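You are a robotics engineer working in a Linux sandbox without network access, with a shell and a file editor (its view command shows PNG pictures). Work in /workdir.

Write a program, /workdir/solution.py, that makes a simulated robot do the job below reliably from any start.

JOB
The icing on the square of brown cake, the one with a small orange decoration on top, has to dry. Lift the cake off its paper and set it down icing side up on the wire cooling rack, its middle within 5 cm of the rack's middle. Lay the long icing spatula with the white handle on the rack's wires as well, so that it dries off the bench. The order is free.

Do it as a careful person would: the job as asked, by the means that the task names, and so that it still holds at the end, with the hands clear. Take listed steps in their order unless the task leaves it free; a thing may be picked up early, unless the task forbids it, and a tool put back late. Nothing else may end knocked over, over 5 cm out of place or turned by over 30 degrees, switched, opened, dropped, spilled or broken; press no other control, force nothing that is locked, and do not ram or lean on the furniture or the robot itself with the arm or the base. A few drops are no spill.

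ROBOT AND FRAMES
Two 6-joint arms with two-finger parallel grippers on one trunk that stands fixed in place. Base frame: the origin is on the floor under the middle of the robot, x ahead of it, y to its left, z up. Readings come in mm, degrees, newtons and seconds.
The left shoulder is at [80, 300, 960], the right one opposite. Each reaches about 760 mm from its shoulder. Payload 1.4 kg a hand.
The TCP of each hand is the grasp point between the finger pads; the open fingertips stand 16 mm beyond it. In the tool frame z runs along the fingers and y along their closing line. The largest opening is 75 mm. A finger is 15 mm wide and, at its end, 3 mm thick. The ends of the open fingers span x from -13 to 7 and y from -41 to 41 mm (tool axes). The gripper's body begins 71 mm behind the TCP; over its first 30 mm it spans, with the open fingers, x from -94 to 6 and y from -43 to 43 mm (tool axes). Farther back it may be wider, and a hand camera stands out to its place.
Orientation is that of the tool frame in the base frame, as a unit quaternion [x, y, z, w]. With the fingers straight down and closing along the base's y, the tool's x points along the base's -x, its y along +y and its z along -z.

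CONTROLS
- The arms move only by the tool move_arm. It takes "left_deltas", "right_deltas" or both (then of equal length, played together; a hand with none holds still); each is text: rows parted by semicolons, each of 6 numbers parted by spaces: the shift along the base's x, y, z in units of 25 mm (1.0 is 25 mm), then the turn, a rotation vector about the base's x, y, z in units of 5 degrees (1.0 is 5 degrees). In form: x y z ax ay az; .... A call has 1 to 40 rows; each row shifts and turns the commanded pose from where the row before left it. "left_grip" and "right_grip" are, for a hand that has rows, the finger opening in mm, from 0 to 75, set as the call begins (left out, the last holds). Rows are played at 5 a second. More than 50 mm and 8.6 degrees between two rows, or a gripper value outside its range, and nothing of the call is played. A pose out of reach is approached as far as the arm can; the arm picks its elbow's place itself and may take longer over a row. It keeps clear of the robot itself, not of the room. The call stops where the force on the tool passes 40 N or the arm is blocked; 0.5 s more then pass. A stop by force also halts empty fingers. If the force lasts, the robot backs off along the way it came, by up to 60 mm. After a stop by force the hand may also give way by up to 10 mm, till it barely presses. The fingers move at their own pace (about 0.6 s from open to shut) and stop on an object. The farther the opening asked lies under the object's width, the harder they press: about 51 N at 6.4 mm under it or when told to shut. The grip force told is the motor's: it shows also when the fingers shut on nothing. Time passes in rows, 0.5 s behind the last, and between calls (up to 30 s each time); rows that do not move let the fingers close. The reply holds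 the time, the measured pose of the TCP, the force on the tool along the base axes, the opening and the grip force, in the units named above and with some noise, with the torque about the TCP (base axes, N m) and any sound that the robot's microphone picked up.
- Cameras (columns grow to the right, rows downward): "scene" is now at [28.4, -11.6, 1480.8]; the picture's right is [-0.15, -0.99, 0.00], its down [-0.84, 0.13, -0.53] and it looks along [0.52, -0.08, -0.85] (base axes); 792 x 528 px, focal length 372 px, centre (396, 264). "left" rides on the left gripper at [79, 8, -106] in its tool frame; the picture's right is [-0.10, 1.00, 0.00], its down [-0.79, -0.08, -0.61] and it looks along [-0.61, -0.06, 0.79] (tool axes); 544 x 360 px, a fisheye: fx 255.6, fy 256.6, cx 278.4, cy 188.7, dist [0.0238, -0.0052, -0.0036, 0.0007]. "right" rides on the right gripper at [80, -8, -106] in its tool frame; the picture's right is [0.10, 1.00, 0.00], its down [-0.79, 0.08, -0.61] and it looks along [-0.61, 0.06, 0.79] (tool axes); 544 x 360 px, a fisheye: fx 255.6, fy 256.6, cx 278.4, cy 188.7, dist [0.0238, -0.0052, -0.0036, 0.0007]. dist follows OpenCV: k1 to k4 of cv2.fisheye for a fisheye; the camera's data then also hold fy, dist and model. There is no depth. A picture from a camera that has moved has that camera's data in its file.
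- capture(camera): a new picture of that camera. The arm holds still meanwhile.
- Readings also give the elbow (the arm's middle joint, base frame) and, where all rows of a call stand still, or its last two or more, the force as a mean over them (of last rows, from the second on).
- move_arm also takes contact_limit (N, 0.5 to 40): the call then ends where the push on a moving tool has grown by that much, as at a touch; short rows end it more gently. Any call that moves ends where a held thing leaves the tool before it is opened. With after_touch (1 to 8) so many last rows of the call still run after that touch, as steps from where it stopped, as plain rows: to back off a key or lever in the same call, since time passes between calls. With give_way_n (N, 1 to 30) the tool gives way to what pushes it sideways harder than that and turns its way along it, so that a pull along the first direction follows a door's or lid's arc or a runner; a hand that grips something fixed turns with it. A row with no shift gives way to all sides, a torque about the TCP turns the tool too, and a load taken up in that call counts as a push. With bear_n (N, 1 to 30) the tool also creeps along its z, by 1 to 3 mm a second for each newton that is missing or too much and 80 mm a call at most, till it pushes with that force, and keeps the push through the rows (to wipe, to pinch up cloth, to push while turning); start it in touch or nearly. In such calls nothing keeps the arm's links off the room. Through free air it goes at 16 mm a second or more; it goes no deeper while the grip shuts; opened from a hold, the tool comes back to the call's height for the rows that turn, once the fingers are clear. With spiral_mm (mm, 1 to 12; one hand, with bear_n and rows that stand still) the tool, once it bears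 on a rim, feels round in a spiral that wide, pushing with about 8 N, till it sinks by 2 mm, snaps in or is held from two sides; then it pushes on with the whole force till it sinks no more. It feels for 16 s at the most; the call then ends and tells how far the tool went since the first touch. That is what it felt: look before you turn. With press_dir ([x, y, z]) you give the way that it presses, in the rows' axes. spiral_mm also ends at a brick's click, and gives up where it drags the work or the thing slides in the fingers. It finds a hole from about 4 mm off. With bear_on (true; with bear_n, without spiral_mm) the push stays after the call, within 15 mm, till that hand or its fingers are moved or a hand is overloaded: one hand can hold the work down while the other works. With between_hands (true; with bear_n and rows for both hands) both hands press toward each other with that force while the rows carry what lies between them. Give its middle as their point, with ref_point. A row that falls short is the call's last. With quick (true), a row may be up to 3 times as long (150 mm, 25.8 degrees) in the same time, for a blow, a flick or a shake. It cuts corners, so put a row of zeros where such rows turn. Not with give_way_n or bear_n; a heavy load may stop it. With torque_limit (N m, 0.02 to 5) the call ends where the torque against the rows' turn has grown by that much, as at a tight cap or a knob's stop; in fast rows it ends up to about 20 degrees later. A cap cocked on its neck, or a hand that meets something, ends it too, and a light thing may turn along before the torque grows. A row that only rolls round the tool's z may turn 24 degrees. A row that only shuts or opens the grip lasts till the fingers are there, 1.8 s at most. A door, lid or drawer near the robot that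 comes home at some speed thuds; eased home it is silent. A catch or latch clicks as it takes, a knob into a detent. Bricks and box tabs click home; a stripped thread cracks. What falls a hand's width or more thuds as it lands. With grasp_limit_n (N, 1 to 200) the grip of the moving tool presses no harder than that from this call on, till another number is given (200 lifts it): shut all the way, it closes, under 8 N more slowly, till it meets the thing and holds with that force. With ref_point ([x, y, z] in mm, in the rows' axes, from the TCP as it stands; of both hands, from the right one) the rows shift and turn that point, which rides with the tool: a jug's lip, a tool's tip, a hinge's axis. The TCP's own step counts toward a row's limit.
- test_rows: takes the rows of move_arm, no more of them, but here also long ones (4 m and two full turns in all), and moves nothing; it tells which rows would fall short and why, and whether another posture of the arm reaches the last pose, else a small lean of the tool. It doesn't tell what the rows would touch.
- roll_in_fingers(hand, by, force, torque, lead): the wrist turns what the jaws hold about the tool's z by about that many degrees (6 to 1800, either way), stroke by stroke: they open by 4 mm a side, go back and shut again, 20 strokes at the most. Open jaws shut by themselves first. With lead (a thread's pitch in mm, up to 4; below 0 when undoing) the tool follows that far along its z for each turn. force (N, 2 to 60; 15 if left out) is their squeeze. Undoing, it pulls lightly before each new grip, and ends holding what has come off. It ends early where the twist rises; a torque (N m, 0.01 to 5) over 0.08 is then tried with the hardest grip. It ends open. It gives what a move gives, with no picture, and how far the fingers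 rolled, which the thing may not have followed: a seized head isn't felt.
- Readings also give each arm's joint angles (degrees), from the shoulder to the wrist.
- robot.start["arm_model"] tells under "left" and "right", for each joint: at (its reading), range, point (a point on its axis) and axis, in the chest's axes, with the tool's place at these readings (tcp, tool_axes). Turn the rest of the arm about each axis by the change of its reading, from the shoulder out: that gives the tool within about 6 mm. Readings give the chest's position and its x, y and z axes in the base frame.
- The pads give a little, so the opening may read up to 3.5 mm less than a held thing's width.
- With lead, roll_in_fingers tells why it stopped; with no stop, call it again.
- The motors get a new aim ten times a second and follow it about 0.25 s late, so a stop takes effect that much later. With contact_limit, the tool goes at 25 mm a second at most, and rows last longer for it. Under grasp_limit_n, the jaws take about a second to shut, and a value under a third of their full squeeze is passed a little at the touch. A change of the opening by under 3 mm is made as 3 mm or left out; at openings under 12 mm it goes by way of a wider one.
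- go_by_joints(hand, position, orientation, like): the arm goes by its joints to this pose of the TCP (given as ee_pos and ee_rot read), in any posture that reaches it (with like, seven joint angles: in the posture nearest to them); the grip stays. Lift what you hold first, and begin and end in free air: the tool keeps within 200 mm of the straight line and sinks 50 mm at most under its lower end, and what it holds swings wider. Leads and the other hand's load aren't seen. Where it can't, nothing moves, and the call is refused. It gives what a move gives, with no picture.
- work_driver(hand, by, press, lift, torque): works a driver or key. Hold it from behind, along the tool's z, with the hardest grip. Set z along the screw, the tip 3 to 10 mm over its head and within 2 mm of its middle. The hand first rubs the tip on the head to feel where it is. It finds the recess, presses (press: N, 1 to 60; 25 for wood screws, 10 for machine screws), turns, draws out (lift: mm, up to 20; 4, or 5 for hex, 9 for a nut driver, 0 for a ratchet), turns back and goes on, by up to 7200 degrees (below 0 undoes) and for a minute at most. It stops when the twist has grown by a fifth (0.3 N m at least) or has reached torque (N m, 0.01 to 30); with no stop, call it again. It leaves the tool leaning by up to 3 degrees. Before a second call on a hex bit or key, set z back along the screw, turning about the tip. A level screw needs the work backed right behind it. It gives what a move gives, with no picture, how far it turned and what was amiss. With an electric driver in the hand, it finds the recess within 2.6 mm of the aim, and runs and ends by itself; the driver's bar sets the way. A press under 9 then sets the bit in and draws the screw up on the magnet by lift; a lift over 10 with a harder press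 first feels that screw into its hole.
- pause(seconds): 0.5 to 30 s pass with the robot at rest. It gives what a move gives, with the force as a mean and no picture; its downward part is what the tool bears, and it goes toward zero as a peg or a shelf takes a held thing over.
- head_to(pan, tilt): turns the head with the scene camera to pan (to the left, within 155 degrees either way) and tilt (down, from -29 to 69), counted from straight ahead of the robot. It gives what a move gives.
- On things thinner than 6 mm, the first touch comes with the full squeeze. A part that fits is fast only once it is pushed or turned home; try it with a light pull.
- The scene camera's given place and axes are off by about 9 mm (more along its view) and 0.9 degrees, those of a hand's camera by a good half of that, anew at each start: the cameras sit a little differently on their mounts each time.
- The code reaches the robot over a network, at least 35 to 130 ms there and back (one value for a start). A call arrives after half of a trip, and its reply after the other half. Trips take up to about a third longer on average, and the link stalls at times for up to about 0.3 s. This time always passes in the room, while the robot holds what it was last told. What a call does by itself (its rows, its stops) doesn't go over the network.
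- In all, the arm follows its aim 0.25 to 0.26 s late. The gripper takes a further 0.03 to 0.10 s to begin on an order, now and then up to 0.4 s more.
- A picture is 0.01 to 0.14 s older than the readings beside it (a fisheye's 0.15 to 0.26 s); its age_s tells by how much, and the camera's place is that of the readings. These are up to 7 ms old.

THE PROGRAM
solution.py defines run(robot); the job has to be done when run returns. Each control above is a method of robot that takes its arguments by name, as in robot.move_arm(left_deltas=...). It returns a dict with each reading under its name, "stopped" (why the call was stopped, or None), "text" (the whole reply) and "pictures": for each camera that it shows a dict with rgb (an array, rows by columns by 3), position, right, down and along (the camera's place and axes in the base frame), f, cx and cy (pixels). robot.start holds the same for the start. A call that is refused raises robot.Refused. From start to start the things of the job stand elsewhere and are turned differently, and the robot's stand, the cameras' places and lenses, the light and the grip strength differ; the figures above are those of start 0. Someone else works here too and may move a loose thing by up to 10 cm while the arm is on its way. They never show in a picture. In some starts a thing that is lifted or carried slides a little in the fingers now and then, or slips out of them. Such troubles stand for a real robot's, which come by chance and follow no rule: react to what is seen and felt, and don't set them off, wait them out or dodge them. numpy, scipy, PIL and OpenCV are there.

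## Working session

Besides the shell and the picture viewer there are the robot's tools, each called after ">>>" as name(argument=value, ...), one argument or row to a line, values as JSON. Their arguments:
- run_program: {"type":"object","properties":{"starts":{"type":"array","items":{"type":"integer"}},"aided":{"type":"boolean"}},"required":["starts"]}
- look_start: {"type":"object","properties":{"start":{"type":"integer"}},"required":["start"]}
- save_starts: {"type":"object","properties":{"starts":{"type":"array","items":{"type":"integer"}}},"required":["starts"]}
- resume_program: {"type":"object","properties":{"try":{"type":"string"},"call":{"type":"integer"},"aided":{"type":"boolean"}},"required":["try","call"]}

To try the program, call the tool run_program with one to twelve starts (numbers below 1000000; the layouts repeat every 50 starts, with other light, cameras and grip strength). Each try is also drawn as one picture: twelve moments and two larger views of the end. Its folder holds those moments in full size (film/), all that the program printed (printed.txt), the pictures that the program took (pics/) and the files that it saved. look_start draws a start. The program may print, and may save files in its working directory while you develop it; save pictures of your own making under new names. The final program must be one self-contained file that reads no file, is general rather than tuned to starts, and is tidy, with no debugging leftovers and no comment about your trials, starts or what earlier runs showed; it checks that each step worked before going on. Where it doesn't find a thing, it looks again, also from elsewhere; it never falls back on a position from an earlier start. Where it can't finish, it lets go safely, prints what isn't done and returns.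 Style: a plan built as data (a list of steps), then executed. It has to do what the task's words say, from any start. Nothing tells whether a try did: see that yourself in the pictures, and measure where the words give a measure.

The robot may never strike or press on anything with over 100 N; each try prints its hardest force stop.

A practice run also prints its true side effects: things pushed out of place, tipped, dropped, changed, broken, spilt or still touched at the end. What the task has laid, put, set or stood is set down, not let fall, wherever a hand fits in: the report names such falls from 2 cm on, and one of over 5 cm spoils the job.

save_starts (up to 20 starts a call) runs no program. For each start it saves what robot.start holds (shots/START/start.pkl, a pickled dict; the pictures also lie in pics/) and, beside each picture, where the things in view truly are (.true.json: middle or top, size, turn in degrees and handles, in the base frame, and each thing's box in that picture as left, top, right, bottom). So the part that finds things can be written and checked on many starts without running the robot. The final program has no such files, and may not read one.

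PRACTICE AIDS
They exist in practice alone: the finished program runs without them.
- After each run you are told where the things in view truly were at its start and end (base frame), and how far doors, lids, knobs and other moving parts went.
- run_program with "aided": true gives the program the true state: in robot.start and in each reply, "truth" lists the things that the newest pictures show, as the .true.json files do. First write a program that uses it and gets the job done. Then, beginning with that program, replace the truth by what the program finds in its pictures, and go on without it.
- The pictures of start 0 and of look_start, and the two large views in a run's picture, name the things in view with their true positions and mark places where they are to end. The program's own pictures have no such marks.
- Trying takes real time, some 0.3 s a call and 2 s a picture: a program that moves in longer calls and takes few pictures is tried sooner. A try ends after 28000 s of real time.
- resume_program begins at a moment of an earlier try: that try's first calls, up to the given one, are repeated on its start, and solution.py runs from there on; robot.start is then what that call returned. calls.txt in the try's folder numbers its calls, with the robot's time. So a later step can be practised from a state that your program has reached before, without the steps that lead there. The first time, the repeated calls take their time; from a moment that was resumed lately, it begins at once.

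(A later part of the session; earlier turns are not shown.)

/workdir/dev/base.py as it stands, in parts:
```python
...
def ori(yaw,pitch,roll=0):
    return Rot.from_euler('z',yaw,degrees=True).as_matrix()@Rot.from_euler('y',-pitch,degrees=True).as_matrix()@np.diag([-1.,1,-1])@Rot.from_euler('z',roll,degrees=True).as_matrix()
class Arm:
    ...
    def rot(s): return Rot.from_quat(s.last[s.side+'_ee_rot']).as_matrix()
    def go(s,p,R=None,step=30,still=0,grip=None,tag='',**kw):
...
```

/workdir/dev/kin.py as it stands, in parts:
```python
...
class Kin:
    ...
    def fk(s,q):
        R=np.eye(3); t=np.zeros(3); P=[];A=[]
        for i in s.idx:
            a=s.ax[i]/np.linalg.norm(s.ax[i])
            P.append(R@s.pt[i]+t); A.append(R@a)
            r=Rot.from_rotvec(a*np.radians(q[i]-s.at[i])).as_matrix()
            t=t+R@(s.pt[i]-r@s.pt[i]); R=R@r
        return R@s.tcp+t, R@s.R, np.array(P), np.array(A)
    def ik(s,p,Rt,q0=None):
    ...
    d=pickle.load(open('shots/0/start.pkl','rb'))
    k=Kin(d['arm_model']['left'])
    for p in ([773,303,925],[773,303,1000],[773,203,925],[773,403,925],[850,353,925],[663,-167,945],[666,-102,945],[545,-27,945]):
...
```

View /workdir/runs/003_start0/film.png

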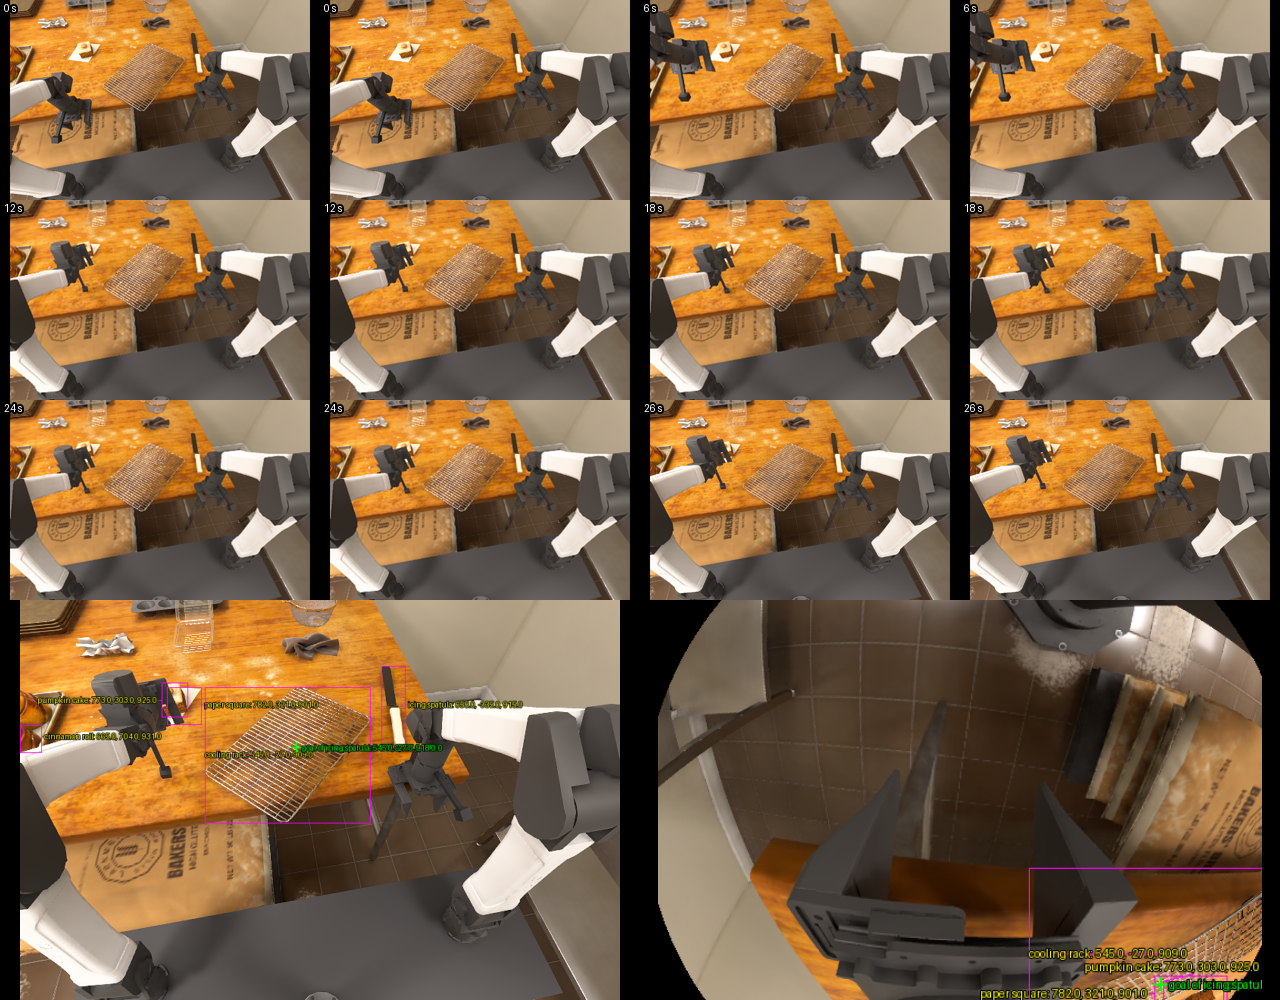

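```bash
cd /workdir; cat runs/003_start0/pics/009_left.json; python3 -c "
from PIL import Image
a=Image.open('runs/003_start0/pics/009_left.png').rotate(180).resize((1088,720),Image.LANCZOS); a.save('dev/v.png')"
```

```text
{"position": [547.1, 274.6, 941.4], "right": [-0.1253, 0.9887, 0.0821], "down": [-0.0885, -0.0936, 0.9917], "along": [0.9881, 0.117, 0.0992], "f": 255.6, "cx": 278.4, "cy": 188.7, "fy": 256.6, "dist": [0.0238, -0.0052, -0.0036, 0.0007], "model": "fisheye", "age_s": 0.204}
```

View /workdir/dev/v.png

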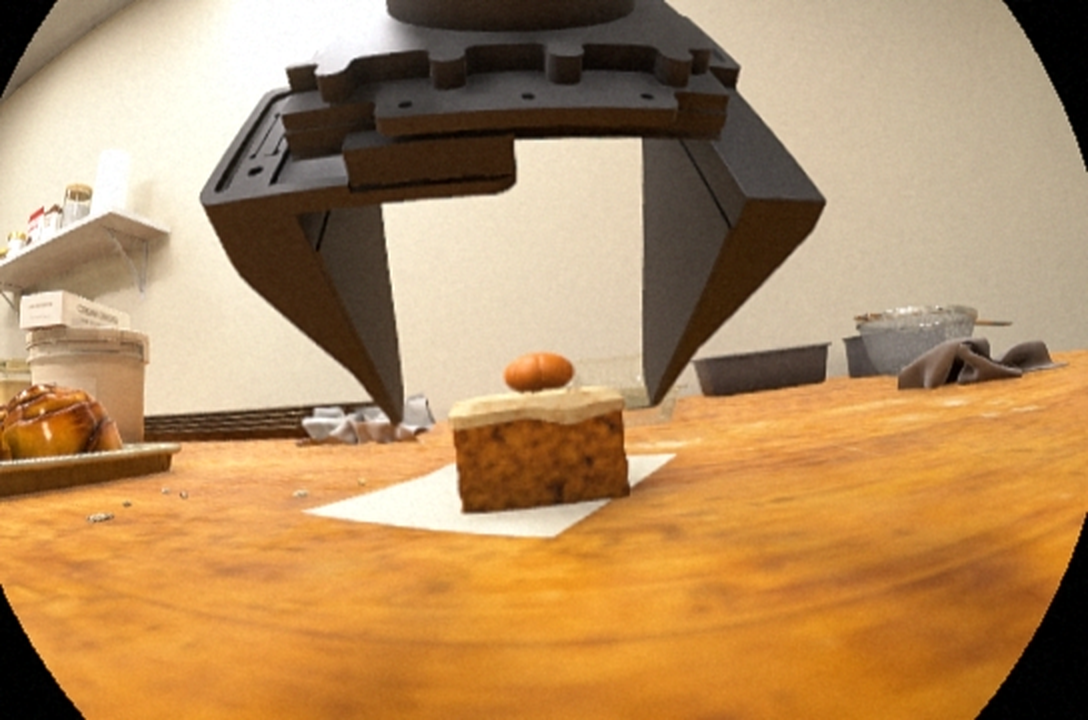

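```bash
cd /workdir; cat > dev/cam.py <<'E'
import numpy as np, json, cv2
from PIL import Image
def load(path):
    c=json.load(open(path+'.json')); c['rgb']=np.array(Image.open(path+'.png').convert('RGB'))
    for k in ('position','right','down','along'): c[k]=np.array(c[k])
    return c
def project(c,P):
    M=np.array([c['right'],c['down'],c['along']]); q=(np.atleast_2d(P)-c['position'])@M.T
    if 'dist' in c:
        r=np.hypot(q[:,0],q[:,1]); th=np.arctan2(r,q[:,2]); k=c['dist']
        d=th*(1+k[0]*th**2+k[1]*th**4+k[2]*th**6+k[3]*th**8)/np.maximum(r,1e-9)
        return np.c_[c['cx']+c['f']*q[:,0]*d,c['cy']+c['fy']*q[:,1]*d]
    return np.c_[c['cx']+c['f']*q[:,0]/q[:,2],c['cy']+c['f']*q[:,1]/q[:,2]]
E
cat > dev/t1.py <<'E'
from cam import *
c=load('runs/003_start0/pics/009_left')
im=cv2.resize(c['rgb'],None,fx=3,fy=3,interpolation=cv2.INTER_CUBIC)
top=np.array([[819.0, 277.0, 941.0], [806.0, 343.0, 941.0], [728.0, 328.0, 940.0], [740.0, 263.0, 940.0]]); bot=top.copy(); bot[:,2]=901
pap=np.array([[734.0, 408.0, 900.0], [690.0, 289.0, 900.0], [837.0, 228.0, 900.0], [840.0, 368.0, 905.0]])
for P in (top,bot,pap):
    cv2.polylines(im,[np.int32(project(c,P)*3+1)],True,(0,255,0),1)
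import pickle
from scipy.spatial.transform import Rotation as Rot
d=pickle.load(open('shots/0/start.pkl','rb')); c0=d['pictures']['left']; R=Rot.from_quat(d['left_ee_rot']).as_matrix()
for t in ([0,37.5,16],[0,-37.5,16],[7,37.5,16],[-13,37.5,16],[7,-37.5,16],[-13,-37.5,16],[0,0,0]):
    u=project(c0,R@t+d['left_ee_pos'])[0]; cv2.circle(im,tuple(np.int32(u*3+1)),3,(255,0,0),-1)
for h in ('left','right'):
  for s in (0,1,2,5):
    d=pickle.load(open(f'shots/{s}/start.pkl','rb')); c0=d['pictures'][h]; R=Rot.from_quat(d[h+'_ee_rot']).as_matrix()
    print(h,np.round(R.T@(c0['position']-d[h+'_ee_pos']),1),np.round(R.T@c0['along'],3),np.round(R.T@c0['right'],3),c0['f'],c0['fy'],c0['cx'],c0['cy'],c0['dist'],d['pictures']['scene']['f'])
Image.fromarray(im[150:700,400:1250]).rotate(180).save('dev/v.png')
E
PYTHONPATH=dev python3 dev/t1.py
```

```text
Traceback (most recent call last):
  File "/workdir/dev/t1.py", line 1, in <module>
    from cam import *
  File "/workdir/dev/cam.py", line 1, in <module>
    import numpy as np, json, cv2
ModuleNotFoundError: No module named 'cv2'
```

View /workdir/dev/v.png

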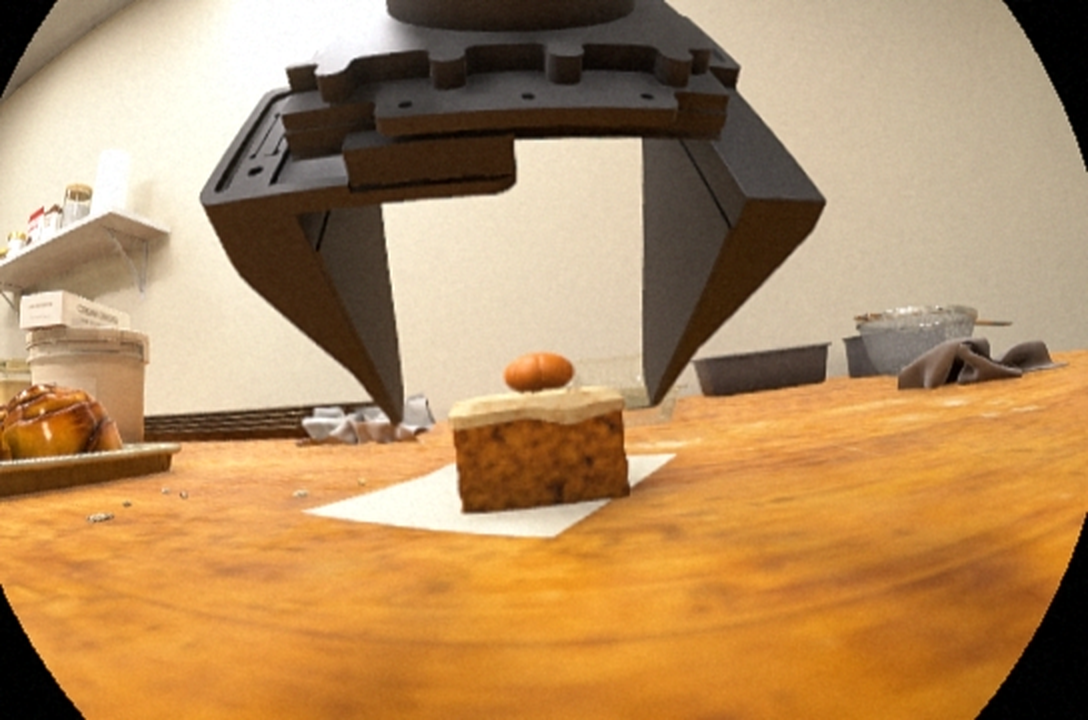

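```bash
cd /workdir; python3 dev/t1.py
```

```text
left [  78.7    7.4 -106.1] [-0.611 -0.061  0.789] [-0.097  0.995  0.002] 255.6 256.6 278.4 188.7 [ 0.0238 -0.0052 -0.0036  0.0007] 371.7
left [  80.2    8.3 -106.1] [-0.607 -0.059  0.793] [-0.098  0.995 -0.   ] 255.6 256.6 278.4 188.7 [ 0.0238 -0.0052 -0.0036  0.0007] 307.4
left [  80.6    7.8 -106.1] [-0.609 -0.06   0.791] [-0.098  0.995 -0.001] 255.6 256.6 278.4 188.7 [ 0.0238 -0.0052 -0.0036  0.0007] 340.0
left [  79.1    9.1 -106.3] [-0.608 -0.06   0.792] [-0.099  0.995 -0.   ] 255.6 256.6 278.4 188.7 [ 0.0238 -0.0052 -0.0036  0.0007] 405.4
right [  79.3   -7.2 -106.7] [-0.611  0.058  0.79 ] [0.099 0.995 0.003] 255.6 256.6 278.4 188.7 [ 0.0238 -0.0052 -0.0036  0.0007] 371.7
right [  79.4   -8.1 -106.6] [-0.608  0.059  0.792] [ 0.096  0.995 -0.001] 255.6 256.6 278.4 188.7 [ 0.0238 -0.0052 -0.0036  0.0007] 307.4
right [  79.5   -8.3 -106.4] [-0.609  0.06   0.79 ] [ 0.098  0.995 -0.   ] 255.6 256.6 278.4 188.7 [ 0.0238 -0.0052 -0.0036  0.0007] 340.0
right [  79.8   -8.4 -106.6] [-0.608  0.06   0.792] [ 0.098  0.995 -0.   ] 255.6 256.6 278.4 188.7 [ 0.0238 -0.0052 -0.0036  0.0007] 405.4
```

View /workdir/dev/v.png

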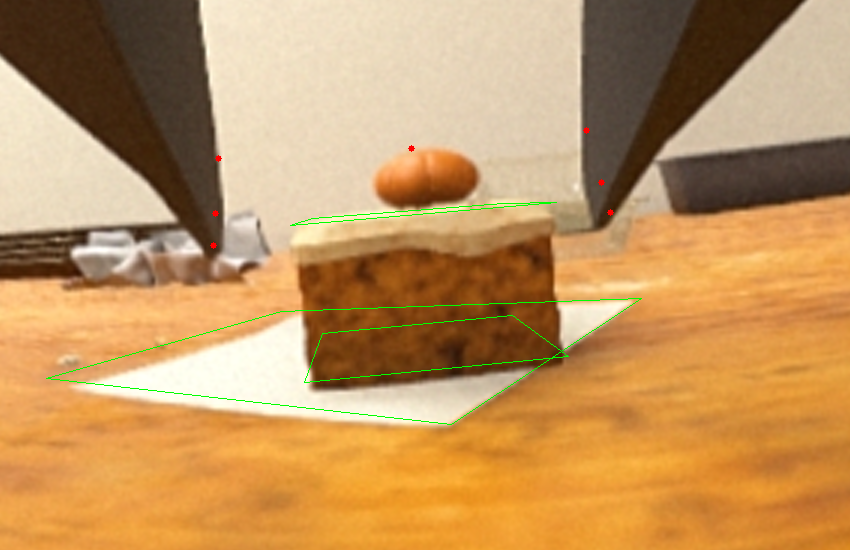

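```bash
cd /workdir; cat >> dev/base.py <<'E'
    def settle(s,p,R=None,tol=1.5,n=5,step=15,**kw):
        p=np.array(p,float); R=s.R if R is None else R
        s.go(p,R,step=step,**kw)
        for i in range(n):
            e=p-s.pos; w=Rot.from_matrix(R@s.rot.T).as_rotvec()
            if np.linalg.norm(e)<tol: break
            s.go(s.p+0.8*e,Rot.from_rotvec(0.8*w).as_matrix()@s.R,step=4,tag='  fix')
def thing(r,name):
    return [t for t in r['truth'] if t['name']==name]
E
cat dev/base.py > solution.py; cat >> solution.py <<'E'
def run(robot):
    L=Arm(robot,'left'); Rr=Arm(robot,'right')
    c=np.array(thing(robot.start,'pumpkin cake')[0]['centre']); rack=np.array(thing(robot.start,'cooling rack')[0]['top'])
    yaw=10.5; u=np.array([np.cos(np.radians(yaw)),np.sin(np.radians(yaw)),0]); Z=np.array([0,0,1.])
    L.go([L.p[0],L.p[1],1000])
    Rr.go([Rr.p[0],Rr.p[1],1000])
    Rr.go([560,50,1020],ori(50,55))
    L.go([480,300,1060],ori(0,40))
    g=c-14*u; g[2]=932
    R=ori(yaw,59)
    L.go(g-80*u+50*Z,R)
    L.settle(g-60*u+5*Z,R)
    robot.capture(camera='left')
    L.settle(g,R,step=8)
    r=robot.capture(camera='left'); print(thing(r,'pumpkin cake'))
    robot.capture(camera='right')
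    L.go(L.p,grip=0,grasp_limit_n=5,still=10)
    r=robot.capture(camera='left'); print(thing(r,'pumpkin cake'))
    L.go(g+40*Z-15*u,R,step=6)
    r=robot.capture(camera='left'); print(thing(r,'pumpkin cake'))
    robot.capture(camera='right')
    robot.pause(seconds=5)
    r=robot.capture(camera='left'); print(thing(r,'pumpkin cake'))
    Rr.go([400,-300,1050],ori(0,40))
    y2=-30; u2=np.array([np.cos(np.radians(y2)),np.sin(np.radians(y2)),0]);R2=ori(y2,59)
    t=rack-14*u2; t[2]=932+18
    L.go(t+25*Z,R2,step=15)
    r=robot.capture(camera='left'); print(thing(r,'pumpkin cake'))
    robot.capture(camera='scene')
    for dz in (15,10,5,0,-4,-8):
        r=L.go(t+dz*Z,R2,step=4,still=2); print(thing(r,'pumpkin cake'))
    r=robot.capture(camera='left')
    r=L.go(L.p,grip=75,still=4);print(thing(r,'pumpkin cake'))
    L.go(t-70*u2+30*Z,step=8)
    r=robot.capture(camera='left'); print(thing(r,'pumpkin cake'))
E
```

```text
(no output)
```

>>> run_program(
  starts=[0],
  aided=true,
)

```text
start 0: the program ran to its end; ended at 59 s after 41 calls; force stops 0; side effects: none; picture: runs/004_start0/film.png
truly, at the start (base frame, mm): pumpkin cake middle [773.0, 303.0, 925.0]; cooling rack top [545.0, -27.0, 918.0], turned 136.0 degrees; icing spatula middle [658.0, -335.0, 915.0], turned -10.0 degrees; cooling rack middle [545.0, -27.0, 909.0], turned 136.0 degrees; flour sack middle [455.0, 490.0, 553.0], turned -90.0 degrees; cinnamon roll middle [502.0, 689.0, 929.0]
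truly, at the end (base frame, mm): pumpkin cake middle [577.0, -22.0, 925.0]; cooling rack top [446.0, -129.0, 918.0], turned 126.0 degrees; icing spatula middle [656.0, -336.0, 915.0], turned 8.0 degrees; cooling rack middle [446.0, -129.0, 909.0], turned 126.0 degrees; paper square middle [697.0, 131.0, 901.0], its own corners [[792.0, 100.0, 900.0], [743.0, 217.0, 900.0], [594.0, 162.0, 900.0], [687.0, 58.0, 905.0]], 100% lying open
 -20.  960. ] pos [533.7 -13.2 955.6] drot [0.9 0.4 1. ] F [1.9, -0.4, 0.3] T [0.07, 0.05, 0.08] w 21.8 3.4 q [34.8, 28.5, 0.0, 92.0, 1.4, 95.3, 2.6] None
[{'name': 'pumpkin cake', 'centre': [572.0, -30.0, 939.0], 'corners': [[627.0, -41.0, 940.0], [560.0, 20.0, 937.0], [519.0, -13.0, 929.0], [572.0, -83.0, 941.0]], 'top_z': 978.0}]
 left t 50.1 cmd [532.9 -20.  955. ] pos [534.  -13.2 953.5] drot [0.7 0.1 1.1] F [2.3, 0.1, 0.8] T [0.05, 0.07, 0.1] w 21.8 3.8 q [34.8, 28.5, 0.0, 92.7, 0.3, 95.3, 2.6] None
[{'name': 'pumpkin cake', 'centre': [572.0, -30.0, 938.0], 'corners': [[627.0, -42.0, 939.0], [561.0, 20.0, 936.0], [520.0, -14.0, 928.0], [572.0, -83.0, 940.0]], 'top_z': 976.0}]
 left t 51.5 cmd [532.9 -20.  950. ] pos [534.4 -13.8 952.5] drot [ 0.4 -0.4  1.1] F [0.5, 0.4, 1.7] T [0.05, 0.08, 0.07] w 21.8 3.6 q [34.8, 28.5, 0.0, 93.3, -0.7, 95.3, 2.6] None
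[{'name': 'pumpkin cake', 'centre': [573.0, -30.0, 937.0], 'corners': [[627.0, -42.0, 938.0], [561.0, 19.0, 935.0], [520.0, -14.0, 927.0], [572.0, -84.0, 940.0]], 'top_z': 976.0}]
 left t 52.7 cmd [532.9 -20.  946. ] pos [534.7 -13.8 951.3] drot [ 0.2 -0.5  0.9] F [0.6, 0.4, 1.5] T [0.04, 0.09, 0.06] w 21.8 3.5 q [34.8, 28.5, 0.0, 93.9, -1.7, 95.3, 2.6] None
[{'name': 'pumpkin cake', 'centre': [573.0, -31.0, 936.0], 'corners': [[628.0, -42.0, 938.0], [562.0, 19.0, 933.0], [521.0, -14.0, 926.0], [573.0, -84.0, 939.0]], 'top_z': 975.0}]
 left t 53.9 cmd [532.9 -20.  942. ] pos [535.1 -14.4 949.5] drot [ 0.1 -0.7  1. ] F [0.4, 1.5, 1.2] T [0.03, 0.13, 0.05] w 21.8 3.5 q [34.8, 28.7, 0.0, 94.1, -2.3, 95.3, 2.6] None
[{'name': 'pumpkin cake', 'centre': [573.0, -31.0, 935.0], 'corners': [[628.0, -43.0, 937.0], [562.0, 19.0, 932.0], [521.0, -15.0, 924.0], [573.0, -84.0, 939.0]], 'top_z': 974.0}]
 left t 55.9 cmd [532.9 -20.  942. ] pos [533.1 -16.8 947.4] drot [-0.1 -0.4  0.4] F [-0.8, 1.8, 1.6] T [0.12, 0.04, 0.03] w 74.7 0.1 q [35.0, 28.8, 0.0, 94.3, -2.4, 94.7, 2.7] None
[{'name': 'pumpkin cake', 'centre': [577.0, -22.0, 925.0], 'corners': [[627.0, -43.0, 940.0], [580.0, 28.0, 906.0], [531.0, -2.0, 903.0], [564.0, -72.0, 940.0]], 'top_z': 964.0}]
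 left t 58.5 cmd [472.3  15.  980. ] pos [474.3  14.1 979.2] drot [-0.4 -0.6 -0.5] F [4.1, -2.2, 0.0] T [-0.02, -0.09, -0.01] w 74.7 0.1 q [35.9, 12.9, 0.0, 109.1, -1.6, 94.7, 2.7] None
[{'name': 'pumpkin cake', 'centre': [577.0, -22.0, 925.0], 'corners': [[627.0, -43.0, 940.0], [581.0, 28.0, 906.0], [531.0, -2.0, 903.0], [564.0, -72.0, 940.0]], 'top_z': 964.0}]
```

```bash
cd /workdir; cut -c1-230 runs/004_start0/printed.txt | sed -n 5,30p | sed 's/ T \[[^]]*\]//'; cat > dev/mont.py <<'E'
import sys,glob
from PIL import Image, ImageDraw
def mont(files,out='dev/v.png',cols=3,size=(544,360)):
    rows=(len(files)+cols-1)//cols
    W=Image.new('RGB',(size[0]*cols,size[1]*rows))
    for i,f in enumerate(files):
        a=Image.open(f).convert('RGB')
        if 'left' in f or 'right' in f: a=a.rotate(180)
        a=a.resize(size,Image.LANCZOS); ImageDraw.Draw(a).text((3,3),f.replace('runs/','').replace('/pics',''),fill=(0,255,0))
        W.paste(a,(size[0]*(i%cols),size[1]*(i//cols)))
    W.save(out)
if __name__=='__main__': mont(sys.argv[1:],size=(450,300))
E
python3 dev/mont.py $(ls runs/004_start0/pics/*.png | grep -v 000_ | head -12)
```

```text
 left t 10.7 cmd [680.6 285.9 982. ] pos [676.7 286.2 983.1] drot [ 0.   0.5 -0.3] F [-10.4, 2.2, -3.0] w 75.1 0.1 q [4.0, 39.1, 0.0, 68.8, 14.3, 102.1, 7.4] None
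 left t 12.1 cmd [700.2 289.5 937. ] pos [697.  287.5 938.6] drot [ 0.   0.4 -0.2] F [-7.3, 0.0, -0.4] w 75.1 0.1 q [3.7, 46.0, 0.0, 67.2, 9.0, 102.1, 7.4] None
  fix left t 12.9 cmd [702.8 291.1 935.7] pos [700.5 288.3 940.4] drot [ 0.1  0.2 -0.2] F [-0.4, -0.5, 1.3] w 75.1 0.0 q [3.7, 46.5, 0.0, 66.3, 8.9, 102.1, 7.4] None
  fix left t 13.7 cmd [702.6 292.1 933. ] pos [702.5 289.2 941.5] drot [ 0.1 -0.5 -0.2] F [-2.1, -1.0, 1.1] w 75.1 0.1 q [3.6, 46.5, 0.0, 66.3, 8.2, 102.0, 7.4] None
  fix left t 14.7 cmd [700.8 292.3 929.4] pos [701.7 290.1 937.9] drot [ 0.1 -0.9 -0. ] F [-0.4, -1.1, 0.8] w 75.1 0.1 q [3.5, 46.5, 0.0, 67.1, 7.5, 102.0, 7.4] None
  fix left t 15.5 cmd [699.6 291.9 928.7] pos [700.1 290.3 934.9] drot [ 0.1 -0.6  0. ] F [-10.5, 0.5, -2.1] w 75.1 0.1 q [3.5, 46.7, 0.0, 67.0, 8.3, 102.0, 7.3] None
  fix left t 16.2 cmd [699.8 291.3 930.4] pos [700.1 290.2 935.3] drot [ 0.1 -0.6  0.2] F [-3.3, 0.0, -1.5] w 75.1 0.1 q [3.5, 46.6, 0.0, 67.0, 8.3, 102.0, 7.4] None
 left t 18.6 cmd [759.2 300.4 932. ] pos [759.  299.4 939.6] drot [-0.  -0.8  0.4] F [-4.4, 0.0, 2.4] w 75.1 0.1 q [2.3, 72.6, 0.0, 17.3, 31.1, 101.3, 6.8] None
  fix left t 19.6 cmd [759.4 301.3 925.9] pos [759.9 299.9 929.6] drot [ 0.2 -0.8  0.6] F [-1.4, -0.9, 0.4] w 75.1 0.1 q [2.3, 73.7, 0.0, 17.1, 30.7, 101.2, 6.6] None
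  fix left t 20.4 cmd [758.9 301.7 927.8] pos [758.5 300.5 924.9] drot [-0.1 -0.5  0.1] F [8.4, -0.6, -1.0] w 75.1 0.1 q [2.0, 71.3, 0.0, 22.6, 27.9, 100.2, 6.5] None
  fix left t 21.4 cmd [759.5 301.7 933.5] pos [758.  300.2 937.6] drot [-0.2 -0.9 -0.2] F [-2.8, -0.3, -1.2] w 75.1 0.1 q [2.0, 71.5, 0.0, 19.7, 30.1, 100.3, 6.5] None
  fix left t 22.3 cmd [760.5 301.9 929. ] pos [758.7 300.6 937.3] drot [-0.4 -1.1 -0.5] F [-3.4, -0.4, 0.5] w 75.1 0.1 q [2.0, 72.2, 0.0, 18.3, 30.7, 100.3, 6.5] None
  fix left t 23.3 cmd [760.9 301.8 924.8] pos [759.2 299.8 928.5] drot [-0.3 -1.  -0.5] F [5.8, 0.7, -2.5] w 75.1 0.0 q [2.1, 72.6, 0.0, 19.3, 29.8, 100.7, 6.5] None
[{'name': 'pumpkin cake', 'centre': [794.0, 294.0, 924.0], 'corners': [[843.0, 313.0, 940.0], [768.0, 338.0, 919.0], [746.0, 275.0, 940.0], [822.0, 249.0, 941.0]], 'top_z': 963.0}]
 left t 28.3 cmd [760.9 301.8 924.8] pos [760.3 300.5 929.1] drot [-0.2 -1.4 -0.3] F [2.9, -0.3, 0.8] w 36.6 3.5 q [2.1, 73.5, 0.0, 17.6, 30.3, 100.9, 6.5] None
[{'name': 'pumpkin cake', 'centre': [800.0, 300.0, 925.0], 'corners': [[853.0, 311.0, 940.0], [776.0, 345.0, 906.0], [749.0, 290.0, 903.0], [818.0, 252.0, 903.0]], 'top_z': 964.0}]
 left t 30.8 cmd [744.5 297.7 972. ] pos [738.4 300.4 948.9] drot [ 0.1  2.5 -0.1] F [-5.7, 0.0, -3.1] w 30.0 3.8 q [2.2, 63.8, 0.0, 30.3, 30.0, 100.9, 6.6] None
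[{'name': 'pumpkin cake', 'centre': [777.0, 301.0, 935.0], 'corners': [[831.0, 313.0, 937.0], [748.0, 344.0, 924.0], [724.0, 289.0, 925.0], [797.0, 254.0, 948.0]], 'top_z': 975.0}]
[{'name': 'pumpkin cake', 'centre': [777.0, 301.0, 936.0], 'corners': [[831.0, 313.0, 937.0], [747.0, 343.0, 925.0], [724.0, 289.0, 926.0], [797.0, 254.0, 948.0]], 'top_z': 975.0}]
 right t 39.8 cmd [ 400. -300. 1050.] pos [ 403.5 -298.1 1050.2] drot [ 0.  -0.2  0.3] F [0.1, -1.4, -1.0] w 75.1 0.1 q [0.4, -10.2, 0.0, 104.4, 45.6, 90.1, 0.1] None
 left t 45.5 cmd [532.9 -20.  975. ] pos [533.5 -13.1 961.8] drot [1.3 1.1 1.2] F [3.9, -0.9, -0.9] w 26.3 3.3 q [34.8, 28.4, 0.0, 89.9, 4.5, 95.4, 2.7] None
[{'name': 'pumpkin cake', 'centre': [571.0, -30.0, 944.0], 'corners': [[626.0, -42.0, 944.0], [562.0, 21.0, 943.0], [518.0, -14.0, 936.0], [571.0, -83.0, 943.0]], 'top_z': 982.0}]
 left t 47.3 cmd [532.9 -20.  965. ] pos [533.5 -13.6 956.9] drot [1.  0.5 1. ] F [4.3, -2.4, -0.3] w 21.8 4.3 q [34.8, 28.4, 0.0, 91.6, 2.0, 95.3, 2.7] None
[{'name': 'pumpkin cake', 'centre': [572.0, -30.0, 940.0], 'corners': [[626.0, -41.0, 941.0], [560.0, 20.0, 939.0], [519.0, -14.0, 931.0], [571.0, -83.0, 941.0]], 'top_z': 978.0}]
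 left t 48.7 cmd [532.9 -20.  960. ] pos [533.7 -13.2 955.6] drot [0.9 0.4 1. ] F [1.9, -0.4, 0.3] w 21.8 3.4 q [34.8, 28.5, 0.0, 92.0, 1.4, 95.3, 2.6] None
[{'name': 'pumpkin cake', 'centre': [572.0, -30.0, 939.0], 'corners': [[627.0, -41.0, 940.0], [560.0, 20.0, 937.0], [519.0, -13.0, 929.0], [572.0, -83.0, 941.0]], 'top_z': 978.0}]
```

View /workdir/dev/v.png

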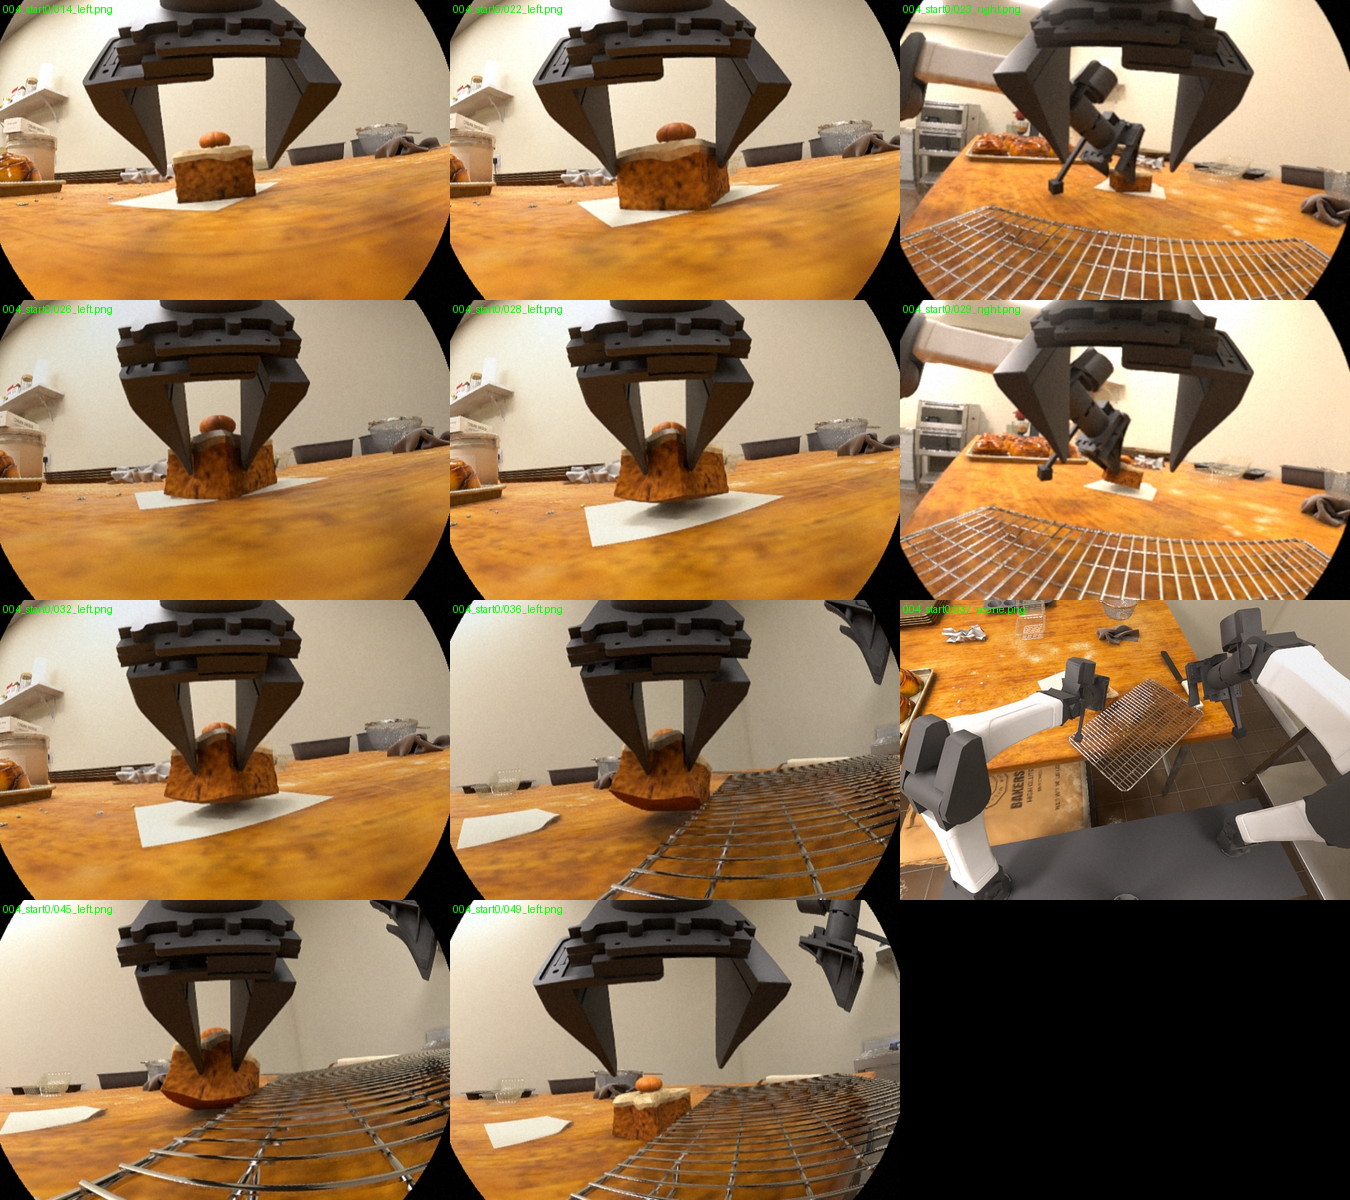

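```bash
cd /workdir; cat > dev/t2.py <<'E'
import re,sys,pickle
from kin import *
np.set_printoptions(precision=2, suppress=True, linewidth=200)
d=pickle.load(open('shots/0/start.pkl','rb')); k=Kin(d['arm_model']['left'])
for f in ('003','004'):
  qp=k.at
  for l in open(f'runs/{f}_start0/printed.txt'):
    if ' left t ' not in l: continue
    a=[np.array(x.replace(',',' ').split(),float) for x in re.findall(r'\[([^\]]*)\]',l)]
    cmd,pos,dr,F,T,q=a
    x,R,_,_=k.fk(q)
    qm,_=k.ik(pos,R,q)
    Rc=Rot.from_rotvec(-dr,degrees=True).as_matrix()@R
    qc,e=k.ik(cmd,Rc,q)
    print((x-pos).round(1),'move',(q-qp)[k.idx].round(1),'cmd-meas',(qc-qm)[k.idx],round(e,1)); qp=q
E
python3 dev/t2.py
```

```text
[-0.1 -0.2 -0.1] move [ -0.2  -3.8 -21.2  25.8  -0.   -0.1] cmd-meas [-0.18 -0.2  -1.01  0.5   0.   -0.18] 0.1
[ 0.   0.1 -0.4] move [ -0.3   2.1 -10.8 -31.3  -0.1   0. ] cmd-meas [ 0.13  0.86 -0.98 -0.19  0.27  0.33] 0.0
[ 0.  -0.2 -0.6] move [0.1 0.  0.  0.  0.  0. ] cmd-meas [ 0.06  0.85 -0.92 -0.24  0.23  0.28] 0.0
[-0.1 -0.3 -0.6] move [0. 0. 0. 0. 0. 0.] cmd-meas [ 0.08  0.83 -0.9  -0.24  0.24  0.29] 0.0
[0.2 0.1 0.4] move [  2.8  33.2 -45.6   6.9   8.9   9.2] cmd-meas [ 0.29  1.55 -1.75  0.94  0.61  0.37] 0.2
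[-0.   0.2 -0.2] move [  0.3   2.8  14.7 -27.2   1.8  -0.7] cmd-meas [ 0.3   0.85  0.49 -0.78  0.69 -0.46] 0.1
[-0.1  0.2 -0.5] move [  0.4  -1.5  17.4 -18.3   1.2  -0.9] cmd-meas [ 0.16 -1.31 -0.29 -0.45  0.27 -0.34] 0.0
[-0.1  0.1  0. ] move [  1.  -17.4  32.3 -26.3   1.7  -1.8] cmd-meas [ 0.31 -0.29 -0.04 -0.41  0.68 -0.34] 0.1
[0.2 0.1 0.1] move [ 0.   0.1  0.4 -1.   0.   0. ] cmd-meas [ 0.32  0.1   0.16 -0.58  0.77 -0.27] 0.0
[-0.   0.3  0.1] move [ 0.   0.   0.2 -0.5  0.   0. ] cmd-meas [ 0.27  0.42  0.51 -0.98  0.65 -0.4 ] 0.1
[-0.1  0.  -0.4] move [ 0.   0.1  0.6 -1.2  0.  -0.1] cmd-meas [ 0.3   0.75  0.42 -0.69  0.62 -0.27] 0.1
[-0.4  0.5 -0.5] move [ 0.   0.4  0.6 -0.8  0.   0. ] cmd-meas [ 0.24  0.7   0.24 -0.56  0.57 -0.29] 0.0
[-0.6  0.4 -0.6] move [ 0.   0.5  0.3 -0.8  0.   0. ] cmd-meas [ 0.3   0.6   0.41 -0.64  0.76 -0.33] 0.1
[ 0.3  0.5 -0. ] move [ 0.   0.5  0.2 -0.8  0.   0. ] cmd-meas [ 0.23  0.6   0.43 -0.66  0.57 -0.3 ] 0.1
[-0.   0.2  0. ] move [ 0.   0.1  0.5 -0.9  0.   0. ] cmd-meas [ 0.29  0.88  0.39 -0.59  0.61 -0.26] 0.1
[ 0.3 -0.5  0. ] move [ 0.1  0.1  0.  -0.2  0.   0. ] cmd-meas [ 0.23  1.25  0.71 -1.18  0.55 -0.27] 0.2
[ 0.  -0.4 -0.4] move [ 0.   0.   0.1 -0.1  0.  -0.1] cmd-meas [ 0.18  1.73  1.02 -1.95  0.44 -0.09] 0.0
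[-0.1 -0.4 -0.4] move [ 0.   0.   0.1 -0.2  0.  -0.2] cmd-meas [ 0.23  2.19  1.18 -2.35  0.57 -0.02] 0.0
[ 0.2 -0.2  0.4] move [ 0.  -0.1  0.2 -0.5  0.  -0.2] cmd-meas [ 0.16  2.72  1.34 -2.82  0.44  0.16] 0.0
[-0.1 -0.3 -0. ] move [ 0.   0.   0.1 -0.1  0.  -0.1] cmd-meas [ 0.2   3.2   1.65 -3.59  0.53  0.3 ] 0.0
[-0.2  0.2 -0.4] move [ 0.1 -3.4 -6.  11.3  0.1  0. ] cmd-meas [ 0.1  -0.59 -0.46  0.5   0.58  0.18] 0.1
[-0.3  0.2  0.1] move [ -0.1  -3.8 -21.3  26.   -0.   -0. ] cmd-meas [ 0.08 -0.24 -0.91  0.35  0.    0.08] 0.1
[0.  0.1 0.1] move [ -0.2   2.4 -11.1 -31.3   0.    0.1] cmd-meas [ 0.02  0.4  -0.39 -0.6   0.36  0.12] 0.0
[-0.2  0.1 -0.1] move [  4.   32.6 -17.  -33.9  12.4   7.5] cmd-meas [ 0.08  0.75 -0.65 -0.56  0.34  0.18] 0.0
[ 0.2  0.7 -0.3] move [-0.3  6.9 -1.6 -5.3  0.   0. ] cmd-meas [-0.19  0.66 -0.51 -0.55  0.02 -0.02] 0.0
[-0.  -0.4 -0.5] move [ 0.   0.5 -0.9 -0.1  0.   0. ] cmd-meas [-0.3   0.67  0.03 -0.9  -0.13  0.02] 0.0
[-0.  -0.5  0.6] move [-0.1  0.   0.  -0.7 -0.1  0. ] cmd-meas [-0.3   0.68  0.38 -0.55 -0.15  0.06] 0.1
[-0.  -0.3  0.4] move [-0.1  0.   0.8 -0.7  0.   0. ] cmd-meas [-0.27  0.65  0.15  0.1  -0.31 -0.01] 0.1
[-0.4 -0.3 -0.5] move [ 0.   0.2 -0.1  0.8  0.  -0.1] cmd-meas [-0.2   0.49  0.12 -0.01 -0.24  0.01] 0.0
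[-0.4 -0.3  0.2] move [ 0.  -0.1  0.   0.   0.   0.1] cmd-meas [-0.19  0.46 -0.12  0.23 -0.41 -0.09] 0.0
[-0.1  0.  -0.4] move [ -1.2  26.  -49.7  22.8  -0.7  -0.6] cmd-meas [-0.19  2.2  -3.23  1.72 -0.52 -0.29] 0.6
[-0.  -0.7 -0.7] move [ 0.   1.1 -0.2 -0.4 -0.1 -0.2] cmd-meas [-0.31  1.7  -3.1   2.06 -0.9  -0.3 ] 0.8
[ 0.2 -0.3 -0. ] move [-0.3 -2.4  5.5 -2.8 -1.  -0.1] cmd-meas [-0.12  4.09 -9.18  5.46 -0.15 -0.21] 0.9
[ 0.   0.3 -0.3] move [ 0.   0.2 -2.9  2.2  0.1  0. ] cmd-meas [-0.08  3.19 -5.85  3.29  0.17 -0.12] 2.4
[-0.1 -0.2  0.2] move [ 0.   0.7 -1.4  0.6  0.   0. ] cmd-meas [ 0.04  2.99 -4.57  2.4   0.62 -0.07] 2.7
[-0.2  0.6 -0.2] move [ 0.1  0.4  1.  -0.9  0.4  0. ] cmd-meas [-0.05  1.12 -1.73  1.33  0.49 -0.03] 3.6
[-0.   0.4 -0.4] move [ 0.   0.9 -1.7  0.5  0.2  0. ] cmd-meas [-0.05 -0.02  0.46  0.67  0.27 -0.03] 4.0
[0.4 0.  0.1] move [ 0.1 -9.7 12.7 -0.3  0.   0.1] cmd-meas [ 0.27  2.   -7.51  3.03  0.31  0.2 ] 0.1
[0.1 0.4 0.2] move [ 32.6 -35.4  59.6 -25.5  -5.5  -3.9] cmd-meas [ 0.33 -0.76 -0.75 -0.15 -0.97 -0.09] 0.0
[0.3 0.5 0.4] move [ 0.   0.   1.7 -2.5 -0.1  0. ] cmd-meas [ 0.3  -0.3  -0.77  0.09 -0.87  0.09] 0.1
[ 0.1  0.1 -0.3] move [ 0.   0.1  0.4 -0.6  0.  -0.1] cmd-meas [ 0.37  0.   -0.45 -0.38 -0.81  0.1 ] 0.1
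[0.  0.  0.1] move [ 0.   0.   0.7 -1.1  0.   0. ] cmd-meas [ 0.36  0.28 -0.43 -0.33 -0.9   0.06] 0.1
[-0.1  0.4 -0.2] move [ 0.   0.   0.6 -1.   0.   0. ] cmd-meas [ 0.31  0.63 -0.47 -0.05 -0.96  0.07] 0.1
[-0.2  0.2 -0.2] move [ 0.   0.   0.6 -1.   0.   0. ] cmd-meas [ 0.42  0.86 -0.3  -0.25 -0.64  0.14] 0.1
[0.1 0.4 0.1] move [ 0.   0.2  0.2 -0.6  0.   0. ] cmd-meas [ 0.35  0.95 -0.08 -0.34 -0.8   0.08] 0.1
[-0.4 -0.1  0.1] move [ 0.2  0.1  0.2 -0.1 -0.6  0.1] cmd-meas [ 0.2   0.85 -0.31 -0.15 -0.25  0.03] 0.1
[ 0.   0.2 -0.2] move [  0.9 -15.9  14.8   0.8   0.    0. ] cmd-meas [ 0.21 -0.22 -0.47  1.44  0.6   0.39] 0.1
```

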